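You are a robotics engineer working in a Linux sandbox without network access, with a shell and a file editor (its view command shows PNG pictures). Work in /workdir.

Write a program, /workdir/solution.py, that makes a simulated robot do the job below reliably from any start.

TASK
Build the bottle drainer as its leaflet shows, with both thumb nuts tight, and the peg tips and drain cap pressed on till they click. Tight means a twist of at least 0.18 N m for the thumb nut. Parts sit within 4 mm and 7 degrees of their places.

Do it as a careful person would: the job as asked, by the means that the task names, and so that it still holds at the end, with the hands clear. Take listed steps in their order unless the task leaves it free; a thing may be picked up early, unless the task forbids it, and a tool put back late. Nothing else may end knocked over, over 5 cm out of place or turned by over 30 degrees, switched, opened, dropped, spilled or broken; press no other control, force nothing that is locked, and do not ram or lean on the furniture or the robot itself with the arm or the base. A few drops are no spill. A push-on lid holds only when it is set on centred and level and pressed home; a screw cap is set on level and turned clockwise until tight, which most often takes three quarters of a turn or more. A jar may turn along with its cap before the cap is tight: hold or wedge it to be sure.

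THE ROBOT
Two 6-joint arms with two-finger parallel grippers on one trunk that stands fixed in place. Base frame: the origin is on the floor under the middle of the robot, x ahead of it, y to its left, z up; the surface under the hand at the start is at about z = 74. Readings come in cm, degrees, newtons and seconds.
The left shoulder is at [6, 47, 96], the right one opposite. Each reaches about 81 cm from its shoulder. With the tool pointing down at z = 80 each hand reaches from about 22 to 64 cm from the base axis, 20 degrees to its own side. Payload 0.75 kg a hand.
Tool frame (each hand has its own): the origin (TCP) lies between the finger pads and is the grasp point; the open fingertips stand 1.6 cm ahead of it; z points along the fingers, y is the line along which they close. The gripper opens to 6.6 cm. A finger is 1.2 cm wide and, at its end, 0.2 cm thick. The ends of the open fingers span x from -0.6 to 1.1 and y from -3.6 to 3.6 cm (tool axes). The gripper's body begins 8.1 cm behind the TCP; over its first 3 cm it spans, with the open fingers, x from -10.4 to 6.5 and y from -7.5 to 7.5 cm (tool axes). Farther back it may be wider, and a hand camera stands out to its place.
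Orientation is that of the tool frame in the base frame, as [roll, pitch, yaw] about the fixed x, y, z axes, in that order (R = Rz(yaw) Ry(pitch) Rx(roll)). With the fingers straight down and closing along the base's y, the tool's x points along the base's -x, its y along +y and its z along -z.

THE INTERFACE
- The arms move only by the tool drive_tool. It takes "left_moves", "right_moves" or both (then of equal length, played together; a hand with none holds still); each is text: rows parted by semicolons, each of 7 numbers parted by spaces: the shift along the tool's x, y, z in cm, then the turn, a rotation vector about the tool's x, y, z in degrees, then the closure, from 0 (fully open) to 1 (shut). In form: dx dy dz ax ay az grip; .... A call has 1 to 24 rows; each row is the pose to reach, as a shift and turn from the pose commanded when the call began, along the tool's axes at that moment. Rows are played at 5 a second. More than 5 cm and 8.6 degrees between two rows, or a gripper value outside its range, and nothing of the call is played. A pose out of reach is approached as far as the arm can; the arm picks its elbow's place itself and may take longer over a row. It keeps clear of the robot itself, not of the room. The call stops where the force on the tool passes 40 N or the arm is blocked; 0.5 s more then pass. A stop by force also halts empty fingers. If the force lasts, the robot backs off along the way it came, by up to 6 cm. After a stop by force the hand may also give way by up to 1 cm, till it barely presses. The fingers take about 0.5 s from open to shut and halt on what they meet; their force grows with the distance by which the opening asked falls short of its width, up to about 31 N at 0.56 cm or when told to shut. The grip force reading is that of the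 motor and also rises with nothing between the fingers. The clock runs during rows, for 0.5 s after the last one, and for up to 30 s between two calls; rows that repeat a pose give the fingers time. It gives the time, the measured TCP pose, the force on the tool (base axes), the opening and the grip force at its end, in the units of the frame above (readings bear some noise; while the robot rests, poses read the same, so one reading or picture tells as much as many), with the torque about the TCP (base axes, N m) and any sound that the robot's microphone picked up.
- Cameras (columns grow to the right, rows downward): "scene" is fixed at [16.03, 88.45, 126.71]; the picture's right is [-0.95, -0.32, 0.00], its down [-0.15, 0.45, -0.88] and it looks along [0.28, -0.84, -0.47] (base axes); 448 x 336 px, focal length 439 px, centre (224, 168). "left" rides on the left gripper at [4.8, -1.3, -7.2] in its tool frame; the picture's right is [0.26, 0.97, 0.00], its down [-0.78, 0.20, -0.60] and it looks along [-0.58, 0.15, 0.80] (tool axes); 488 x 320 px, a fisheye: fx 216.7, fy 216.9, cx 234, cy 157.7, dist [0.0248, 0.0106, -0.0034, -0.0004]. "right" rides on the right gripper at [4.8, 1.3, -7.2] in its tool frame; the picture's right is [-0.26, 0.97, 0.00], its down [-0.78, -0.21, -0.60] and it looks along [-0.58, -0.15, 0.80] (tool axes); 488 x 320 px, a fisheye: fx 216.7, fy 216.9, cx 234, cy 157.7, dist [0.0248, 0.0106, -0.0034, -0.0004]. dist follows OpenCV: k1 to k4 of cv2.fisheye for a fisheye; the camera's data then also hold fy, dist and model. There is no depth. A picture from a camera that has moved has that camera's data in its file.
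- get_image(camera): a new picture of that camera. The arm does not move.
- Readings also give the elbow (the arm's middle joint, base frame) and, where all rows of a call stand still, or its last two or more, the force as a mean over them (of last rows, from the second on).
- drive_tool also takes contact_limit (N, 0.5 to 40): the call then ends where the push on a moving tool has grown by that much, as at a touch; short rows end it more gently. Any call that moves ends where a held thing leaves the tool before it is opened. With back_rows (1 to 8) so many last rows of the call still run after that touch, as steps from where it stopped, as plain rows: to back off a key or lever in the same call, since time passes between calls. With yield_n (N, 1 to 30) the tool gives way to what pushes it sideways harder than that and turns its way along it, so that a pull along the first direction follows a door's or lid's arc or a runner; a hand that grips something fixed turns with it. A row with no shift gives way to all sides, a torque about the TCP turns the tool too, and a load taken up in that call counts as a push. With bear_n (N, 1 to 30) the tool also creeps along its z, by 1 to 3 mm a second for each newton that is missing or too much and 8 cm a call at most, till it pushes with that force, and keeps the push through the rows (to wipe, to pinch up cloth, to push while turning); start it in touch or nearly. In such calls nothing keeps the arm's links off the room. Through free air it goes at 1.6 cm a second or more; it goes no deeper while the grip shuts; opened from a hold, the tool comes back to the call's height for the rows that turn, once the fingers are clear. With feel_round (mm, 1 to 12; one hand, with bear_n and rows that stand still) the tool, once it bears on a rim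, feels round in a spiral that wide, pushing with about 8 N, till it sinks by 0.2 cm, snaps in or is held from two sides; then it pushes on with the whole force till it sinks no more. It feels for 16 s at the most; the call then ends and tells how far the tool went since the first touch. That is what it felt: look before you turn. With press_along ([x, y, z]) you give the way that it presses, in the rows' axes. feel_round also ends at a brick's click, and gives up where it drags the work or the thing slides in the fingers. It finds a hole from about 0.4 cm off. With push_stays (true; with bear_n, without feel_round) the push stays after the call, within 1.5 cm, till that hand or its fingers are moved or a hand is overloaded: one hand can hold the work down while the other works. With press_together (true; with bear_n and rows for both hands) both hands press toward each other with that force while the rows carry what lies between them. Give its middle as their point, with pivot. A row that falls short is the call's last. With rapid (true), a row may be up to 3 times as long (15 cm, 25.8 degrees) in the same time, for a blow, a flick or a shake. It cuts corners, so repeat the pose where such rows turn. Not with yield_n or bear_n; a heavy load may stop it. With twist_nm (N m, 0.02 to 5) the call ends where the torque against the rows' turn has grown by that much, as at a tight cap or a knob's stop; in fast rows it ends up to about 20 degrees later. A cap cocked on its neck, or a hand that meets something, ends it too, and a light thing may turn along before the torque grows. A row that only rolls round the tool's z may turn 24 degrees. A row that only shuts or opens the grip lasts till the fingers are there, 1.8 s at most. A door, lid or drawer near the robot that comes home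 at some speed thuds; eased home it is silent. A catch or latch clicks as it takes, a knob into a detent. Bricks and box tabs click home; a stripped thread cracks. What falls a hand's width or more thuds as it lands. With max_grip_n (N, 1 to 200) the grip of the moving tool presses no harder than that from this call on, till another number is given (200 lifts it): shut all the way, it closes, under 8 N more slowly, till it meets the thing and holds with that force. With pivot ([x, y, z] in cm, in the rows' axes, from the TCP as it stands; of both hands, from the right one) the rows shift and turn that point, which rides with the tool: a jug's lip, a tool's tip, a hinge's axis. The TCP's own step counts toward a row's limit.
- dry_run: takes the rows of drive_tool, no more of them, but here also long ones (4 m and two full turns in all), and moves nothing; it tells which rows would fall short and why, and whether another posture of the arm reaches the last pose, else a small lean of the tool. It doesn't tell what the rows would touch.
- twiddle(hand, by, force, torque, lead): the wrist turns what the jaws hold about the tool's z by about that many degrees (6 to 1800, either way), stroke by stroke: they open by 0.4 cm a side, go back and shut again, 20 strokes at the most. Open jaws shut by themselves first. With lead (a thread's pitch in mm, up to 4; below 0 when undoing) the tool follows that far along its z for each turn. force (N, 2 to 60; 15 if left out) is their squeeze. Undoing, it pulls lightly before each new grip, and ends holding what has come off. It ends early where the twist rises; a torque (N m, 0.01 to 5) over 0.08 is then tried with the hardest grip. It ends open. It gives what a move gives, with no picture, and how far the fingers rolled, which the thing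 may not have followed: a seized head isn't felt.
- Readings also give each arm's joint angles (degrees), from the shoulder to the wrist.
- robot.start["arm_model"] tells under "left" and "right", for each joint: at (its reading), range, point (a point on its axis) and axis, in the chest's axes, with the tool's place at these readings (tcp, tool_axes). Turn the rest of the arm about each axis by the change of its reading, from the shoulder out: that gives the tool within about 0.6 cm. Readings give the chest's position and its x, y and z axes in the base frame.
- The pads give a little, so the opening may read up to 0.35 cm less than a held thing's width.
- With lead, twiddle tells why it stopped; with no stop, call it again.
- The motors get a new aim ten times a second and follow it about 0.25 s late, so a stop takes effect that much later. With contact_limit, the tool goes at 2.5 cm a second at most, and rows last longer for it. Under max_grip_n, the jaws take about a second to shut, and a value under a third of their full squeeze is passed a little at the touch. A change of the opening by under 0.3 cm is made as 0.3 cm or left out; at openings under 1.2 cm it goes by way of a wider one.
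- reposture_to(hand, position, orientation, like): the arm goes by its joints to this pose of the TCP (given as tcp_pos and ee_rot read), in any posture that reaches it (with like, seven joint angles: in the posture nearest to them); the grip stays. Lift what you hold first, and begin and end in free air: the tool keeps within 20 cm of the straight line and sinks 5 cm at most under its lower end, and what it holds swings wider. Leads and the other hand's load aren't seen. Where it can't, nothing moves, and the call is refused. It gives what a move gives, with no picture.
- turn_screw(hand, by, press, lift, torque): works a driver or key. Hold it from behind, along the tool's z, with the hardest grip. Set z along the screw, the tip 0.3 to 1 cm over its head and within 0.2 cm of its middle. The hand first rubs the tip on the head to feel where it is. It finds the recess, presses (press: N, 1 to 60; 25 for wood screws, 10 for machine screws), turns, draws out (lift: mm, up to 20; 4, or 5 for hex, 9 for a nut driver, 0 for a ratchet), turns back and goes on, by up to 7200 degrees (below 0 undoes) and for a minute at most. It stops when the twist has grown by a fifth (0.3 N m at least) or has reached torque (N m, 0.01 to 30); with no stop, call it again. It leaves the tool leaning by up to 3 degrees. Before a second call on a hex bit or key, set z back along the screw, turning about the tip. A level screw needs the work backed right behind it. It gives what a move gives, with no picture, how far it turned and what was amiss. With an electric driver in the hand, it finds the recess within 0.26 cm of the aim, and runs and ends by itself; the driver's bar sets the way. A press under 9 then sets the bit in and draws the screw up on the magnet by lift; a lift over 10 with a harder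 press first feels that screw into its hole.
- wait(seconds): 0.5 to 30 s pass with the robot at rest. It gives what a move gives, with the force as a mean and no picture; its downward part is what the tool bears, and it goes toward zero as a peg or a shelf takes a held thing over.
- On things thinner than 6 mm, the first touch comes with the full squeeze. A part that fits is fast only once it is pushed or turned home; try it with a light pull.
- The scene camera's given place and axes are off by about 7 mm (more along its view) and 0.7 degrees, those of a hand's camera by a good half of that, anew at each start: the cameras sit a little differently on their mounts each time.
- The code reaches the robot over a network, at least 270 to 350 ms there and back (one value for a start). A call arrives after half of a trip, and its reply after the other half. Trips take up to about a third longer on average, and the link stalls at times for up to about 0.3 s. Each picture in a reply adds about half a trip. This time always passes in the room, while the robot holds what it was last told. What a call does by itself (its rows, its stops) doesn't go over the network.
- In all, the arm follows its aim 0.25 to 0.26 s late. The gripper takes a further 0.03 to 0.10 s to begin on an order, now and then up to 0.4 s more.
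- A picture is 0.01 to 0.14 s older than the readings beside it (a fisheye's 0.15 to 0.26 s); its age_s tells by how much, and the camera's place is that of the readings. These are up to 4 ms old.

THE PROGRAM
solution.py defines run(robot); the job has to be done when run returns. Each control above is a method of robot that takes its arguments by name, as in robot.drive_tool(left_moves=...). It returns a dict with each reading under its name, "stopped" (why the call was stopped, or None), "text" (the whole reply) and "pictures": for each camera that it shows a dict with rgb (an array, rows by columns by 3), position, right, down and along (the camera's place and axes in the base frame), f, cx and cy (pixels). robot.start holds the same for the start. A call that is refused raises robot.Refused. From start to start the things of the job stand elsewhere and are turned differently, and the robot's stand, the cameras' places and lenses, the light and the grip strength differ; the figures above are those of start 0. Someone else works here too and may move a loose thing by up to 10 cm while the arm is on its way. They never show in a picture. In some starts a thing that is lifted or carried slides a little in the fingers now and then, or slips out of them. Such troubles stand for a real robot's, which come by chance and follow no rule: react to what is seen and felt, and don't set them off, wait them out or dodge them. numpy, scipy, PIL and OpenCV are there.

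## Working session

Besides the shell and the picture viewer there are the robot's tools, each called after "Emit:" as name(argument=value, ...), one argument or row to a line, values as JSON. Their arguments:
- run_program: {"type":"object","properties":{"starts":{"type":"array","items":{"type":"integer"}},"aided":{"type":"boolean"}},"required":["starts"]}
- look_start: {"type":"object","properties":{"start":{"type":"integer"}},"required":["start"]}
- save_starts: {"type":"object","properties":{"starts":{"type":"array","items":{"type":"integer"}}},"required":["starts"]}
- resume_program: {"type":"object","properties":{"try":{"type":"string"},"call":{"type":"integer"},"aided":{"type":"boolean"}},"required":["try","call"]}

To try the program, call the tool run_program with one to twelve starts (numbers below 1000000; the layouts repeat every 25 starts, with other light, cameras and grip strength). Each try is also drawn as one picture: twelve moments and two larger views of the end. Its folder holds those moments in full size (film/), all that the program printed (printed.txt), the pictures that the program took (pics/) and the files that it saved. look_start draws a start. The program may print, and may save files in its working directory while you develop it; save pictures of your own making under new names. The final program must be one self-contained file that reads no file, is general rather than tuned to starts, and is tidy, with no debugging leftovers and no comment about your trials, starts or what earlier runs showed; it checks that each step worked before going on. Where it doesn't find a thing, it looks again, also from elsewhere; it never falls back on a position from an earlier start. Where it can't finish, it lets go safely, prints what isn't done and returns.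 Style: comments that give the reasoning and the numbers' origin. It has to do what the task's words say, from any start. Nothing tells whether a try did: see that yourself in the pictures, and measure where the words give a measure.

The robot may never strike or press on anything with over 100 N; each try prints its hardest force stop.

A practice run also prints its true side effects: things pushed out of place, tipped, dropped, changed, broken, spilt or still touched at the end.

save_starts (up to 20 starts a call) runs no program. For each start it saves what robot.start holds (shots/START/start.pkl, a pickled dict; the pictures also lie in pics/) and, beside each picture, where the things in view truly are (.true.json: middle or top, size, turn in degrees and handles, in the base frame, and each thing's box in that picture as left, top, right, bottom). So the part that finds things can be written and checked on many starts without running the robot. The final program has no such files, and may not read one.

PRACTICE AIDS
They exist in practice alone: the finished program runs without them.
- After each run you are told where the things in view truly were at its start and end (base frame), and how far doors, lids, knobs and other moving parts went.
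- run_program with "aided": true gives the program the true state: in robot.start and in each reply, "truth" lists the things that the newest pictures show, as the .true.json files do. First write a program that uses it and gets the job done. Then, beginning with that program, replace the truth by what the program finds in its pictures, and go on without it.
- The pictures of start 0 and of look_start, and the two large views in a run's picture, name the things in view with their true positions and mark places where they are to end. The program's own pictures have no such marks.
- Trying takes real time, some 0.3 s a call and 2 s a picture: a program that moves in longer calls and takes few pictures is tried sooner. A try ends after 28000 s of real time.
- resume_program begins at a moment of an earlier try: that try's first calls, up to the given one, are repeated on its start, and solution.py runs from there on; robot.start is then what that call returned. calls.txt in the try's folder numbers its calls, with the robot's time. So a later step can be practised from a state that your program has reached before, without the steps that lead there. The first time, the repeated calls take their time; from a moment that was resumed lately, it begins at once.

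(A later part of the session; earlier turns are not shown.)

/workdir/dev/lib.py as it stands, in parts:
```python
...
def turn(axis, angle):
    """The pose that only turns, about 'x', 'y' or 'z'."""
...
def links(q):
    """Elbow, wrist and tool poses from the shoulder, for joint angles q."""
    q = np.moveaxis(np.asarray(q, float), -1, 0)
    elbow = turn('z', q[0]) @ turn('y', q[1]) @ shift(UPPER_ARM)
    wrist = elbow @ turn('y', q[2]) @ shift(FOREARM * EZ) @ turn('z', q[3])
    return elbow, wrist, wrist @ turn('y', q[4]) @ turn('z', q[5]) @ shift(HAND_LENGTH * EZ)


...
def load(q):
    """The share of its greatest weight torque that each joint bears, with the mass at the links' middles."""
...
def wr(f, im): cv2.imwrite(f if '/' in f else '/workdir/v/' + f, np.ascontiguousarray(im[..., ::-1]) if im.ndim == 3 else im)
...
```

Emit:
run_program(
  starts=[0,1,2,3,4,6],
  aided=true,
)

```text
start 0: the program ran to its end; ended at 154 s after 144 calls; force stops 0; side effects: none; picture: runs/008_start0/film.png
truly, at the start (base frame, cm): drainer base middle [49.4, 7.3, 76.2], turned 95.0 degrees; saucer hoop middle [56.4, 44.9, 78.9], turned 0.0 degrees; bottle peg middle [46.4, -16.2, 80.8], turned -90.0 degrees; saucer hoop middle [56.4, 40.7, 78.9], turned 0.0 degrees; bottle peg middle [46.3, -22.2, 80.8], turned -90.0 degrees; saucer hoop middle [56.4, 36.5, 78.9], turned 0.0 degrees; bottle peg middle [52.4, -16.2, 80.8], turned -90.0 degrees; saucer hoop middle [56.5, 31.2, 78.9], turned 0.0 degrees; bottle peg middle [52.3, -22.2, 80.8], turned -90.0 degrees; square post middle [58.4, -16.3, 82.9], turned -90.0 degrees; square post middle [58.3, -22.3, 82.9], turned -90.0 degrees; cross bar middle [26.3, -0.7, 74.5], turned 105.0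 degrees; cutlery box middle [35.3, 33.7, 77.6], turned 103.0 degrees; cutlery divider middle [34.7, 43.2, 79.0], turned -104.0 degrees; peg tip middle [31.9, 26.1, 75.1], turned 131.0 degrees; peg tip middle [35.4, 13.7, 75.1], turned 157.0 degrees
truly, at the end (base frame, cm): drainer base middle [49.4, 7.3, 76.2], turned 95.0 degrees; saucer hoop middle [56.4, 44.9, 78.9], turned 0.0 degrees; bottle peg middle [46.4, -16.2, 80.8], turned -90.0 degrees; saucer hoop middle [56.4, 40.7, 78.9], turned 0.0 degrees; bottle peg middle [46.3, -22.2, 80.8], turned -90.0 degrees; saucer hoop middle [56.4, 36.5, 78.9], turned 0.0 degrees; bottle peg middle [52.4, -16.2, 80.8], turned -90.0 degrees; saucer hoop middle [56.5, 31.2, 78.9], turned 0.0 degrees; bottle peg middle [52.3, -22.2, 80.8], turned -90.0 degrees; square post middle [58.4, -16.3, 82.9], turned -90.0 degrees; square post middle [58.3, -22.3, 82.9], turned -90.0 degrees; cross bar middle [26.3, -0.7, 74.5], turned 105.0 degrees; cutlery box middle [35.3, 33.7, 77.6], turned 103.0 degrees; cutlery divider middle [34.7, 43.2, 79.0], turned -104.0 degrees; peg tip middle [31.9, 26.1, 75.1], turned 131.0 degrees; peg tip middle [35.4, 13.7, 75.1], turned 157.0 degrees
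T 132 cpu 1

start 1: the program ran to its end; ended at 334 s after 122 calls; force stops 0; side effects: none; picture: runs/008_start1/film.png
truly, at the start (base frame, cm): drainer base middle [56.9, 7.3, 76.2], turned -88.0 degrees; saucer hoop middle [61.4, 40.9, 78.9], turned -1.0 degrees; bottle peg middle [50.8, -14.4, 80.8], turned -85.0 degrees; saucer hoop middle [61.3, 36.7, 78.9], turned -1.0 degrees; bottle peg middle [51.3, -20.3, 80.8], turned -85.0 degrees; saucer hoop middle [61.2, 32.5, 78.9], turned -1.0 degrees; bottle peg middle [56.8, -13.9, 80.8], turned -85.0 degrees; saucer hoop middle [61.1, 27.2, 78.9], turned -1.0 degrees; bottle peg middle [57.3, -19.8, 80.8], turned -85.0 degrees; square post middle [62.8, -13.3, 82.9], turned -85.0 degrees; square post middle [63.3, -19.3, 82.9], turned -85.0 degrees; cross bar middle [33.7, 14.5, 74.5], turned -97.0 degrees; cutlery box middle [31.8, 35.7, 77.6], turned -57.0 degrees; cutlery divider middle [42.5, 30.1, 79.0], turned -114.0 degrees; peg tip middle [34.2, -4.6, 75.1], turned 95.0 degrees; peg tip middle [49.2, 28.6, 75.1], turned -131.0 degrees
truly, at the end (base frame, cm): drainer base middle [56.9, 7.3, 76.2], turned -88.0 degrees; saucer hoop middle [61.4, 40.9, 78.9], turned -1.0 degrees; bottle peg middle [50.8, -14.4, 80.8], turned -85.0 degrees; saucer hoop middle [61.3, 36.7, 78.9], turned -1.0 degrees; bottle peg middle [51.3, -20.3, 80.8], turned -85.0 degrees; saucer hoop middle [61.2, 32.5, 78.9], turned -1.0 degrees; bottle peg middle [56.8, -13.9, 80.8], turned -85.0 degrees; saucer hoop middle [61.1, 27.2, 78.9], turned -1.0 degrees; bottle peg middle [57.3, -19.8, 80.8], turned -85.0 degrees; square post middle [62.8, -13.3, 82.9], turned -85.0 degrees; square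 post middle [63.3, -19.3, 82.9], turned -85.0 degrees; cross bar middle [33.7, 14.5, 74.5], turned -97.0 degrees; cutlery box middle [31.8, 35.7, 77.6], turned -57.0 degrees; cutlery divider middle [42.5, 30.1, 79.0], turned -114.0 degrees; peg tip middle [34.2, -4.6, 75.1], turned 95.0 degrees; peg tip middle [49.2, 28.6, 75.1], turned -131.0 degrees
T 248 cpu 1

start 2: the program ran to its end; ended at 53 s after 33 calls; force stops 0; side effects: none; picture: runs/008_start2/film.png
truly, at the start (base frame, cm): drainer base middle [58.6, 7.8, 76.2], turned -90.0 degrees; saucer hoop middle [63.6, 42.5, 78.9], turned 24.0 degrees; bottle peg middle [47.9, -14.0, 80.8], turned -88.0 degrees; saucer hoop middle [65.3, 38.6, 78.9], turned 24.0 degrees; bottle peg middle [48.1, -20.0, 80.8], turned -88.0 degrees; saucer hoop middle [67.0, 34.8, 78.9], turned 24.0 degrees; bottle peg middle [53.9, -13.8, 80.8], turned -88.0 degrees; saucer hoop middle [69.2, 30.0, 78.9], turned 24.0 degrees; bottle peg middle [54.1, -19.8, 80.8], turned -88.0 degrees; square post middle [59.9, -13.6, 82.9], turned -88.0 degrees; square post middle [60.1, -19.6, 82.9], turned -88.0 degrees; cross bar middle [37.3, 13.1, 74.5], turned -89.0 degrees; cutlery box middle [47.1, 32.8, 77.6], turned 175.0 degrees; cutlery divider middle [48.6, 42.1, 79.0], turned -112.0 degrees; peg tip middle [44.0, 19.1, 75.1], turned 126.0 degrees; peg tip middle [43.8, 5.0, 75.1], turned -43.0 degrees
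truly, at the end (base frame, cm): drainer base middle [58.6, 7.8, 76.2], turned -90.0 degrees; saucer hoop middle [63.6, 42.5, 78.9], turned 24.0 degrees; bottle peg middle [47.9, -14.0, 80.8], turned -88.0 degrees; saucer hoop middle [65.3, 38.6, 78.9], turned 24.0 degrees; bottle peg middle [48.1, -20.0, 80.8], turned -88.0 degrees; saucer hoop middle [67.0, 34.8, 78.9], turned 24.0 degrees; bottle peg middle [53.9, -13.8, 80.8], turned -88.0 degrees; saucer hoop middle [69.2, 30.0, 78.9], turned 24.0 degrees; bottle peg middle [54.1, -19.8, 80.8], turned -88.0 degrees; square post middle [59.9, -13.6, 82.9], turned -88.0 degrees; square post middle [60.1, -19.6, 82.9], turned -88.0 degrees; cross bar middle [37.3, 13.1, 74.5], turned -89.0 degrees; cutlery box middle [47.1, 32.8, 77.6], turned 175.0 degrees; cutlery divider middle [48.6, 42.1, 79.0], turned -112.0 degrees; peg tip middle [44.0, 19.1, 75.1], turned 126.0 degrees; peg tip middle [43.8, 5.0, 75.1], turned -43.0 degrees
T 46 cpu 1

start 3: the program ran to its end; ended at 335 s after 123 calls; force stops 0; side effects: none; picture: runs/008_start3/film.png
truly, at the start (base frame, cm): drainer base middle [63.2, -6.3, 76.2], turned -85.0 degrees; saucer hoop middle [61.8, 28.2, 78.9], turned 19.0 degrees; bottle peg middle [47.7, -31.6, 80.8], turned -78.0 degrees; saucer hoop middle [63.2, 24.3, 78.9], turned 19.0 degrees; bottle peg middle [49.0, -37.5, 80.8], turned -78.0 degrees; saucer hoop middle [64.5, 20.3, 78.9], turned 19.0 degrees; bottle peg middle [53.6, -30.3, 80.8], turned -78.0 degrees; saucer hoop middle [66.3, 15.3, 78.9], turned 19.0 degrees; bottle peg middle [54.9, -36.2, 80.8], turned -78.0 degrees; square post middle [59.4, -29.1, 82.9], turned -78.0 degrees; square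 post middle [60.7, -34.9, 82.9], turned -78.0 degrees; cross bar middle [37.0, 2.1, 74.5], turned -84.0 degrees; cutlery box middle [46.8, 17.3, 77.6], turned 36.0 degrees; cutlery divider middle [44.1, 26.7, 79.0], turned -90.0 degrees; peg tip middle [38.1, 19.0, 75.1], turned -118.0 degrees; peg tip middle [37.2, -22.8, 75.1], turned 60.0 degrees
truly, at the end (base frame, cm): drainer base middle [63.2, -6.3, 76.2], turned -85.0 degrees; saucer hoop middle [61.8, 28.2, 78.9], turned 19.0 degrees; bottle peg middle [47.7, -31.6, 80.8], turned -78.0 degrees; saucer hoop middle [63.2, 24.3, 78.9], turned 19.0 degrees; bottle peg middle [49.0, -37.5, 80.8], turned -78.0 degrees; saucer hoop middle [64.5, 20.3, 78.9], turned 19.0 degrees; bottle peg middle [53.6, -30.3, 80.8], turned -78.0 degrees; saucer hoop middle [66.3, 15.3, 78.9], turned 19.0 degrees; bottle peg middle [54.9, -36.2, 80.8], turned -78.0 degrees; square post middle [59.4, -29.1, 82.9], turned -78.0 degrees; square post middle [60.7, -34.9, 82.9], turned -78.0 degrees; cross bar middle [37.0, 2.1, 74.5], turned -84.0 degrees; cutlery box middle [46.8, 17.3, 77.6], turned 36.0 degrees; cutlery divider middle [44.1, 26.7, 79.0], turned -90.0 degrees; peg tip middle [38.1, 19.0, 75.1], turned -118.0 degrees; peg tip middle [37.2, -22.8, 75.1], turned 60.0 degrees
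T 261 cpu 1

start 4: the program ran to its end; ended at 67 s after 38 calls; force stops 1, the hardest at 40 N; side effects: none; picture: runs/008_start4/film.png
truly, at the start (base frame, cm): drainer base middle [58.6, 5.8, 76.2], turned -91.0 degrees; saucer hoop middle [60.8, 39.4, 78.9], turned 5.0 degrees; bottle peg middle [51.7, -17.4, 80.8], turned -94.0 degrees; saucer hoop middle [61.1, 35.2, 78.9], turned 5.0 degrees; bottle peg middle [51.4, -23.4, 80.8], turned -94.0 degrees; saucer hoop middle [61.5, 31.0, 78.9], turned 5.0 degrees; bottle peg middle [57.7, -17.8, 80.8], turned -94.0 degrees; saucer hoop middle [61.9, 25.8, 78.9], turned 5.0 degrees; bottle peg middle [57.3, -23.8, 80.8], turned -94.0 degrees; square post middle [63.7, -18.2, 82.9], turned -94.0 degrees; square post middle [63.3, -24.2, 82.9], turned -94.0 degrees; cross bar middle [35.0, 0.4, 74.5], turned -93.0 degrees; cutlery box middle [42.2, 28.2, 77.6], turned -88.0 degrees; cutlery divider middle [49.4, 36.4, 79.0], turned -72.0 degrees; peg tip middle [34.2, 29.4, 75.1], turned -90.0 degrees; peg tip middle [51.2, 29.1, 75.1], turned -34.0 degrees
truly, at the end (base frame, cm): drainer base middle [58.6, 5.8, 76.2], turned -91.0 degrees; saucer hoop middle [60.8, 39.4, 78.9], turned 5.0 degrees; bottle peg middle [51.7, -17.4, 80.8], turned -94.0 degrees; saucer hoop middle [61.1, 35.2, 78.9], turned 5.0 degrees; bottle peg middle [51.4, -23.4, 80.8], turned -94.0 degrees; saucer hoop middle [61.5, 31.0, 78.9], turned 5.0 degrees; bottle peg middle [57.7, -17.8, 80.8], turned -94.0 degrees; saucer hoop middle [61.9, 25.8, 78.9], turned 5.0 degrees; bottle peg middle [57.3, -23.8, 80.8], turned -94.0 degrees; square post middle [63.7, -18.2, 82.9], turned -94.0 degrees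; square post middle [63.3, -24.2, 82.9], turned -94.0 degrees; cross bar middle [35.0, 0.4, 74.5], turned -93.0 degrees; cutlery box middle [42.2, 28.2, 77.6], turned -88.0 degrees; cutlery divider middle [49.4, 36.4, 79.0], turned -72.0 degrees; peg tip middle [34.2, 29.4, 75.1], turned -90.0 degrees; peg tip middle [51.2, 29.1, 75.1], turned -34.0 degrees
T 65 cpu 1

start 6: the program ran to its end; ended at 63 s after 36 calls; force stops 2, the hardest at 40 N; side effects: none; picture: runs/008_start6/film.png
truly, at the start (base frame, cm): drainer base middle [49.3, 13.8, 76.2], turned -88.0 degrees; saucer hoop middle [57.9, 49.6, 78.9], turned 3.0 degrees; bottle peg middle [44.2, -10.4, 80.8], turned -88.0 degrees; saucer hoop middle [58.1, 45.4, 78.9], turned 3.0 degrees; bottle peg middle [44.4, -16.4, 80.8], turned -88.0 degrees; saucer hoop middle [58.3, 41.2, 78.9], turned 3.0 degrees; bottle peg middle [50.2, -10.1, 80.8], turned -88.0 degrees; saucer hoop middle [58.6, 35.9, 78.9], turned 3.0 degrees; bottle peg middle [50.4, -16.1, 80.8], turned -88.0 degrees; square post middle [56.2, -9.9, 82.9], turned -88.0 degrees; square post middle [56.4, -15.9, 82.9], turned -88.0 degrees; cross bar middle [25.3, 9.5, 74.5], turned -86.0 degrees; cutlery box middle [38.3, 37.3, 77.6], turned -71.0 degrees; cutlery divider middle [39.0, 47.5, 79.0], turned -107.0 degrees; peg tip middle [27.3, 47.6, 75.1], turned -139.0 degrees; peg tip middle [29.0, 38.6, 75.1], turned 0.0 degrees
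truly, at the end (base frame, cm): drainer base middle [49.3, 13.8, 76.2], turned -88.0 degrees; saucer hoop middle [57.9, 49.6, 78.9], turned 3.0 degrees; bottle peg middle [44.2, -10.4, 80.8], turned -88.0 degrees; saucer hoop middle [58.1, 45.4, 78.9], turned 3.0 degrees; bottle peg middle [44.4, -16.4, 80.8], turned -88.0 degrees; saucer hoop middle [58.3, 41.2, 78.9], turned 3.0 degrees; bottle peg middle [50.2, -10.1, 80.8], turned -88.0 degrees; saucer hoop middle [58.6, 35.9, 78.9], turned 3.0 degrees; bottle peg middle [50.4, -16.1, 80.8], turned -88.0 degrees; square post middle [56.2, -9.9, 82.9], turned -88.0 degrees; square post middle [56.4, -15.9, 82.9], turned -88.0 degrees; cross bar middle [25.3, 9.5, 74.5], turned -86.0 degrees; cutlery box middle [38.3, 37.3, 77.6], turned -71.0 degrees; cutlery divider middle [39.0, 47.5, 79.0], turned -107.0 degrees; peg tip middle [27.3, 47.6, 75.1], turned -139.0 degrees; peg tip middle [29.0, 38.6, 75.1], turned 0.0 degrees
T 63 cpu 1
```

```bash
cd /workdir; cut -d']' -f2- runs/008_start4/out.txt | cut -c1-260; cut -d']' -f2- runs/008_start6/out.txt | cut -c1-130 | awk 'NR%2==0'; cut -c1-330 runs/008_start2/out.txt; python -c "import matplotlib; print(matplotlib.__version__)"; cat > t9.py <<'E'
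import sys; sys.path.insert(0,'dev')
from lib import *
D=pickle.load(open('runs/008_start0/D.pkl','rb')); A=np.array([d[1] for d in D]); Q=np.array([d[2] for d in D]); F=np.array([d[5] for d in D])
im=np.full((840,1400,3),255,np.uint8)
for j in range(6):
    e=(A-Q)[:,j]; e=e-e.mean(); s=45 if j==1 else 110; im[70+140*j,::3]=0
    cv2.polylines(im,[np.int32(np.c_[np.arange(len(e))*10+10,70+140*j-e*s])],False,(255,0,0),1,cv2.LINE_AA)
wr('a.png',im)
for s in (1,3):
    D=pickle.load(open(f'runs/008_start{s}/D.pkl','rb'))
    for tag in sorted(set(d[0] for d in D)):
        X=[d for d in D if d[0]==tag]; q=np.array([d[2] for d in X]); g=np.array([d[4] for d in X]); w=np.array([d[3] for d in X])
        e=(turn('z',-q[:,0])@(links(q)[2]-links(g)[2]))[:,:3,3]
        print(s,tag,'mean',(q-g).mean(0),'*way',((q-g)*w).mean(0),'sd',(q-g).std(0),'cart',e.mean(0),e.std(0))
E
python t9.py
```

```text
 0 z 1.2 [0.02 0.05 1.26] [2.82 3.83 4.24] [-0.25, 0.15, 0.05] [-0.07 -0.09  0.34  0.13 -0.38 -0.25]
 0 z 1.0 [-0.02  0.    1.08] [1.83 2.12 4.1 ] [-0.23, 0.15, -0.02] [-0.07 -0.03  0.25  0.13 -0.46 -0.25]
 0 z 0.8 [-0.03 -0.02  0.81] [0.74 1.07 4.42] [-0.25, 0.15, -0.01] [-0.02 -0.07  0.18  0.03 -0.34 -0.16]
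 0 z 0.6 [-0.02 -0.04  0.59] [0.6  0.68 4.26] [-0.22, 0.16, 0.03] [-0.   -0.07  0.14  0.03 -0.29 -0.15]
 0 z 0.4 [-0.05 -0.05  0.42] [0.64 0.73 4.18] [-0.24, 0.18, 0.0] [-0.02  0.01  0.05  0.05 -0.28 -0.09]
 0 z 0.2 [0.02 0.07 0.18] [0.27 0.63 3.62] [-0.26, 0.2, -0.01] [-0.02 -0.02 -0.01 -0.06  0.2  -0.05]
 0 z 0.0 [0.04 0.08 0.13] [3.37 4.08 6.32] [-0.25, 0.18, 0.0] [-0.01  0.19 -0.05 -0.06  0.15 -0.04]
 0 z -0.2 [0.04 0.08 0.14] [0.33 0.9  8.51] [-0.22, 0.15, 0.03] [-0.01  0.44 -0.06 -0.06 -0.09 -0.04]
 0 z -0.4 [0.04 0.08 0.14] [-4.97 -5.07 10.94] [-0.05, 0.06, 0.01] [-0.01  0.68 -0.07 -0.06 -0.32 -0.04]
 0 z -0.6 [0.05 0.09 0.14] [-9.95 -9.82 14.17] [0.04, -0.13, 0.01] [-0.01  0.9  -0.04 -0.06 -0.57 -0.04]
 0 z -0.8 [0.06 0.09 0.14] [-8.77 -9.47 18.11] [-0.24, 0.3, -0.04] [-0.    1.13 -0.03 -0.06 -0.81 -0.03]
 0 z -1.0 [0.06 0.1  0.13] [-16.64 -17.13  21.43] [0.09, 0.0, -0.04] [-0.01  1.35 -0.03 -0.06 -1.03 -0.04]
   ! drive_tool stopped in row 3 (right hand): the force on the tool passed its limit at 40 N (the readings are from after the stop); the commanded pose is now the measured one ['stops so far: 1, the hardest at 40 N', 'stopped in row 3 (right hand): the force 
 0 z -1.5 [0.22 0.08 0.13] [-21.11 -22.31  27.16] [-0.46, 0.37, 0.02] [ 0.31  2.1  -0.38 -0.55 -0.93 -0.06]
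   ! reposture_to None ['stops so far: 1, the hardest at 40 N']
   ! drive_tool None ['stops so far: 1, the hardest at 40 N']
   ! reposture_to None ['stops so far: 1, the hardest at 40 N']
   ! drive_tool None ['stops so far: 1, the hardest at 40 N']
   ! drive_tool None ['stops so far: 1, the hardest at 40 N']
 50 z 1.2 [0.06 0.13 1.67] [2.06 5.88 3.45] [-0.2, 0.1, 0.0] [ 0.    0.38 -0.06 -0.29  0.16  0.52]
   ! drive_tool None ['stops so far: 1, the hardest at 40 N']
 50 z 1.0 [0.11 0.09 1.38] [ -9.13 -16.15   6.29] [-0.13, 0.12, -0.08] [ 0.    0.26 -0.02  0.55  0.21 -0.77]
   ! drive_tool None ['stops so far: 1, the hardest at 40 N']
 50 z 0.8 [0.13 0.09 1.24] [ -6.93 -13.48   5.89] [-0.28, 0.25, -0.05] [ 0.02  0.32 -0.01  0.51  0.14 -0.72]
   ! drive_tool None ['stops so far: 1, the hardest at 40 N']
 50 z 0.6 [0.13 0.07 0.98] [-10.84 -20.27   6.6 ] [-0.12, 0.12, -0.02] [ 0.03  0.26  0.04  0.49  0.05 -0.69]
   ! drive_tool None ['stops so far: 1, the hardest at 40 N']
 50 z 0.4 [0.13 0.09 0.82] [ -9.28 -18.27   6.73] [-0.25, 0.22, -0.03] [ 0.02  0.27  0.1   0.53 -0.02 -0.73]
   ! drive_tool None ['stops so far: 1, the hardest at 40 N']
 50 z 0.2 [0.15 0.14 0.81] [ -5.66 -10.23   5.4 ] [-0.25, 0.15, -0.02] [ 0.01  0.46 -0.08  0.6   0.27 -0.81]
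   ! drive_tool None ['stops so far: 1, the hardest at 40 N']
 50 z 0.0 [0.15 0.15 0.72] [-11.31 -19.77   8.87] [-0.26, 0.18, -0.03] [ 0.01  0.6  -0.12  0.62  0.18 -0.84]
   ! drive_tool None ['stops so far: 1, the hardest at 40 N']
 50 z -0.2 [0.24 0.26 0.71] [-11.43 -20.93  10.09] [-0.14, 0.14, -0.05] [ 0.02  0.54  0.28  0.66  0.03 -0.8 ]
   ! drive_tool None ['stops so far: 1, the hardest at 40 N']
 50 z -0.4 [0.28 0.3  0.72] [-11.92 -21.21  11.14] [-0.2, 0.22, -0.03] [ 0.03  0.75  0.17  0.66  0.14 -0.81]
   ! drive_tool None ['stops so far: 1, the hardest at 40 N']
 50 z -0.6 [0.3  0.33 0.72] [-10.44 -18.1   11.18] [-0.28, 0.13, 0.01] [ 0.03  0.97 -0.02  0.69  0.3  -0.83]
   ! drive_tool None ['stops so far: 1, the hardest at 40 N']
 50 z -0.8 [0.34 0.4  0.72] [-12.69 -22.14  13.23] [-0.25, 0.11, -0.03] [ 0.03  1.1   0.04  0.69  0.32 -0.85]
   ! drive_tool None ['stops so far: 1, the hardest at 40 N']
 50 z -1.0 [0.36 0.45 0.72] [-11.73 -22.33  14.  ] [-0.18, 0.21, 0.0] [-0.    1.25  0.08  1.19  0.22 -1.36]
   ! drive_tool None ['stops so far: 1, the hardest at 40 N']
 50 z -1.5 [0.47 0.65 0.69] [-12.92 -24.    16.39] [-0.25, 0.18, -0.03] [ 0.01  1.44  0.37  0.86  0.25 -0.97]
   ! drive_tool None ['stops so far: 1, the hardest at 40 N']
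 50 z -2.0 [0.54 0.74 0.75] [-11.23 -20.67  17.28] [-0.22, 0.15, -0.01] [ 0.02  2.07 -0.1   0.91  0.59 -1.03]
   ! drive_tool None ['right hand out of reach, approached as far as the arm can: row 1 (row 1: joint 2 at its end (1 is at the shoulder); short by 0.5 cm and 0.0 degrees)', 'stops so far: 1, the hardest at 40 N']
 50 z -2.5 [0.56 0.76 0.74] [ -8.3 -15.5  16.2] [-0.22, 0.2, -0.07] [ 0.03  2.77 -0.59  0.9   0.49 -1.02]
   ! reposture_to None ['stops so far: 1, the hardest at 40 N']
   ! drive_tool None ['stops so far: 1, the hardest at 40 N']
 0 z 1.0 [ 0.08 -0.08  0.94] [0.97 0.15 4.7 ] [-0.29, 0.27, -0.04] [ 0.11 -0.06 -0.04  0.11  0.09  0.09]
 0 z 0.6 [-0.04 -0.06  0.55] [1.51 1.18 4.61] [-0.28, 0.25, 0.0] [-0.02  0.02 -0.18  0.08  0.15 -0.01]
 0 z 0.2 [-0.05 -0.06  0.18] [1.83 2.46 4.77] [-0.32, 0.24, 0.03] [-0.03  0.11 -0.29  0.05  0.27  0.02]
 0 z -0.2 [-0.04 -0.07  0.16] [-3.6  -5.56 13.98] [-0.04, 0.1, 0.02] [-0.02  0.64 -0.3   0.05 -0.23  0.04]
 0 z -0.6 [-0.03 -0.07  0.16] [-4.94 -8.09 20.37] [-0.15, 0.09, -0.01] [-0.01  1.18 -0.31  0.04 -0.77  0.06]
 0 z -1.0 [-0.02 -0.05  0.15] [-12.43 -17.68  30.09] [0.02, 0.11, -0.1] [-0.06  1.7  -0.3   0.17 -1.3  -0.08]
 0 z -1.5 [-0.09  0.03  0.16] [-2.4 -2.4  6.6] [0.29, -0.25, -0.01] [-0.21  2.43 -0.37  0.16 -1.85 -0.11]
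   ! drive_tool None ['stops so far: 1, the hardest at 40 N']
   ! drive_tool None ['stops so far: 1, the hardest at 40 N']
 15 z 1.2 [-0.01  0.04  1.37] [ -5.54 -10.86   4.4 ] [-0.33, 0.17, 0.03] [-0.03  0.18  0.04 -0.01 -0.15  0.09]
 15 z 1.0 [0.   0.07 1.14] [ -5.71 -10.49   4.82] [-0.33, 0.2, -0.01] [-0.03  0.1   0.13 -0.02 -0.16  0.12]
 15 z 0.8 [-0.01  0.09  0.93] [ -5.94 -11.18   4.78] [-0.36, 0.17, 0.03] [-0.05  0.03  0.27 -0.02 -0.33  0.09]
 15 z 0.6 [0.04 0.15 0.87] [-4.98 -7.89  5.18] [-0.4, 0.15, 0.02] [-0.06  0.17  0.28  0.06 -0.29  0.23]
 15 z 0.4 [0.08 0.17 0.6 ] [-4.37 -7.75  4.6 ] [-0.39, 0.18, 0.05] [-0.03  0.03  0.4   0.04 -0.26  0.28]
 15 z 0.2 [0.03 0.17 0.39] [-4.78 -9.6   5.53] [-0.26, 0.08, 0.04] [-0.07  0.06  0.32  0.04 -0.21  0.25]
 15 z 0.0 [0.04 0.2  0.39] [ -6.67 -11.13   7.35] [-0.24, 0.03, 0.02] [-0.08  0.26  0.4   0.04 -0.49  0.24]
 15 z -0.2 [0.06 0.22 0.39] [-5.36 -8.68 10.32] [-0.35, 0.14, 0.02] [-0.07  0.49  0.36  0.03 -0.59  0.26]
 15 z -0.4 [0.09 0.24 0.37] [ -7.35 -12.04  13.76] [-0.35, 0.12, 0.0] [-0.05  0.68  0.45  0.02 -0.86  0.29]
 15 z -0.6 [0.1  0.25 0.37] [ -8.4  -14.16  16.85] [-0.43, 0.16, 0.0] [-0.05  0.91  0.47  0.01 -1.11  0.29]
 15 z -0.8 [0.12 0.25 0.37] [ -9.82 -16.77  21.05] [-0.55, 0.28, 0.0] [-0.03  1.14  0.48  0.   -1.35  0.32]
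 15 z -1.0 [0.12 0.26 0.37] [ -8.5  -13.51  23.45] [-0.8, 0.38, 0.02] [ 0.    1.41  0.38 -0.18 -1.41  0.51]
 15 z -1.5 [0.09 0.32 0.38] [ -9.45 -17.33  29.96] [0.04, -0.1, 0.01] [-0.09  2.06  0.28 -0.05 -1.85  0.03]
   ! drive_tool None ['stops so far: 2, the hardest at 40 N']
[3 6s c0] -10 80 0 x=36-row+1 right hand would fall short: row 18, 19, 20, 21, 22, 23 (row 18: the arm would meet the robot's body; short by 0.6 cm and 0.0 degrees; no clear posture reaches the last pose from here)
[4 10s c0] -10 80 160 x=36-row+1 right hand would fall short: row 16, 17, 18, 19, 20, 21, 22, 23 (row 16: the arm would meet the robot's body; short by 0.4 cm and 0.0 degrees; no clear posture reaches the last pose from here)
[5 15s c0] -10 80 90 x=36-row+1 right hand would fall short: row 14, 15, 16, 17, 18, 19, 20, 21, 22, 23 (row 14: the arm would meet the robot's body; short by 0.4 cm and 0.0 degrees; no clear posture reaches the last pose from here)
[6 20s c0] 0 95 160 x=36-row+1 every row is in reach
[7 22s c1] -25 78 160 x=36-row+1 right hand would fall short: row 16, 17, 18, 19, 20, 21, 22, 23 (row 16: the arm would meet the robot's body; short by 1.2 cm and 0.0 degrees; no clear posture reaches the last pose from here)
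[8 24s c1] -25 95 160 x=36-row+1 every row is in reach
[8 24s c1] dict_keys(['stopped', 'text', 'every row is in reach', 'truth', 'pictures'])
[12 32s c1] [-46.63  22.28  81.92 -40.08  46.84  66.9 ] [ 45.31  24.05  85.23  44.98  45.43 -68.42]
[14 36s c1] 45 3 0 y=row-16 every row is in reach
[14 36s c1] [-43.74  20.8   92.64 -69.25  40.82  94.76] [  42.43   24.33   95.63   78.06   41.48 -101.07]
[16 39s c1] 60 4 0 y=row-16 every row is in reach
[16 39s c1] [-46.63  22.28  81.92 -40.08  46.84  66.9 ] [ 45.3   22.32  81.99  41.74  49.04 -63.72]
[18 43s c1] 45 0 0 y=row-16 every row is in reach
[18 43s c1] [-50.    27.46  67.41 -20.24  61.7   48.97] [ 48.68  29.23  74.31  23.73  55.94 -49.44]
[20 46s c1] 30 5 0 y=row-16 right hand would fall short: row 19, 20, 21, 22 (row 19: the arm would meet the other arm; short by 0.9 cm and 0.0 degrees; no clear posture reaches the last pose from here; it does with the tool turned by [22.0, 18.0, 10.0] degrees about the base axes)
[20 46s c1] [ -45.59   21.38   85.89  -48.94   43.63 -124.72] [ 44.27  23.44  88.87  54.78  42.89 122.16]
[22 53s c1] 50 3 160 y=row-16 every row is in reach
1 fast mean [ 0.01 -0.06  0.01 -0.03 -0.05 -0.01] *way [ 0.03 -0.01 -0.09 -0.04 -0.07 -0.08] sd [0.1  0.16 0.23 0.21 0.2  0.26] cart [0.01 0.01 0.05] [0.06 0.05 0.11]
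1 h0.15 mean [ 0.09  0.12 -0.08 -0.08  0.    0.1 ] *way [ 0.09  0.12 -0.08 -0.08 -0.   -0.13] sd [0.1  0.13 0.16 0.33 0.19 0.32] cart [ 0.03  0.06 -0.04] [0.04 0.06 0.11]
1 h0.3 mean [ 0.01  0.1  -0.05 -0.04 -0.05  0.03] *way [ 0.03  0.1  -0.05 -0.01  0.05 -0.02] sd [0.08 0.09 0.14 0.18 0.19 0.27] cart [ 0.03 -0.01 -0.03] [0.01 0.05 0.1 ]
1 h0.6 mean [ 0.    0.1  -0.05 -0.01  0.02  0.08] *way [ 0.04  0.07 -0.05  0.03 -0.02  0.01] sd [0.1  0.2  0.2  0.2  0.22 0.21] cart [ 0.01  0.   -0.03] [0.04 0.06 0.09]
1 s0.15 mean [ 0.08  0.09 -0.13 -0.07  0.02  0.1 ] *way [ 0.09  0.09 -0.13 -0.09 -0.02 -0.13] sd [0.1  0.13 0.15 0.29 0.18 0.29] cart [0.05 0.05 0.01] [0.04 0.06 0.12]
1 s0.3 mean [ 0.01  0.08 -0.12 -0.09 -0.01  0.08] *way [ 0.04  0.08 -0.12  0.01  0.01 -0.  ] sd [0.09 0.1  0.14 0.18 0.19 0.28] cart [ 0.05 -0.    0.02] [0.02 0.05 0.11]
1 s0.6 mean [ 0.    0.09 -0.15 -0.01  0.08  0.08] *way [ 0.05  0.05 -0.15 -0.04 -0.08 -0.06] sd [0.12 0.19 0.19 0.2  0.21 0.2 ] cart [0.04 0.   0.03] [0.04 0.06 0.1 ]
3 fast mean [-0.04 -0.06 -0.05  0.06 -0.03 -0.13] *way [-0.06  0.02 -0.03 -0.08 -0.01 -0.07] sd [0.16 0.19 0.28 0.27 0.26 0.28] cart [ 0.03 -0.02  0.08] [0.08 0.09 0.11]
3 h0.15 mean [-0.03  0.14 -0.    0.05 -0.04 -0.08] *way [ 0.08  0.14 -0.   -0.06  0.04 -0.07] sd [0.1  0.14 0.2  0.2  0.23 0.26] cart [ 0.01  0.01 -0.1 ] [0.04 0.09 0.11]
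3 h0.3 mean [ 0.02  0.07  0.03 -0.02 -0.05 -0.01] *way [ 0.03  0.07  0.03 -0.04  0.05  0.04] sd [0.05 0.17 0.18 0.2  0.15 0.27] cart [ 0.    0.   -0.05] [0.05 0.05 0.1 ]
3 h0.6 mean [-0.03  0.08 -0.02  0.    0.04 -0.05] *way [ 0.08  0.07 -0.02  0.13 -0.04  0.09] sd [0.15 0.16 0.16 0.19 0.15 0.31] cart [-0.   -0.01 -0.04] [0.04 0.1  0.11]
3 s0.15 mean [-0.02  0.11 -0.05  0.05 -0.02 -0.07] *way [ 0.08  0.11 -0.05 -0.11  0.02 -0.11] sd [0.1  0.16 0.2  0.2  0.23 0.26] cart [ 0.03  0.01 -0.04] [0.05 0.09 0.11]
3 s0.3 mean [ 0.01  0.07 -0.07 -0.03  0.04 -0.01] *way [ 0.03  0.07 -0.07 -0.04 -0.04  0.06] sd [0.05 0.17 0.16 0.2  0.14 0.25] cart [ 0.02 -0.    0.  ] [0.05 0.05 0.11]
3 s0.6 mean [-0.03  0.05 -0.08  0.04  0.1  -0.1 ] *way [ 0.07  0.02 -0.08  0.11 -0.1   0.09] sd [0.15 0.18 0.22 0.25 0.18 0.33] cart [ 0.01 -0.01  0.03] [0.04 0.09 0.12]Traceback (most recent call last):
  File "<string>", line 1, in <module>
    import matplotlib; print(matplotlib.__version__)
    ^^^^^^^^^^^^^^^^^
ModuleNotFoundError: No module named 'matplotlib'
```

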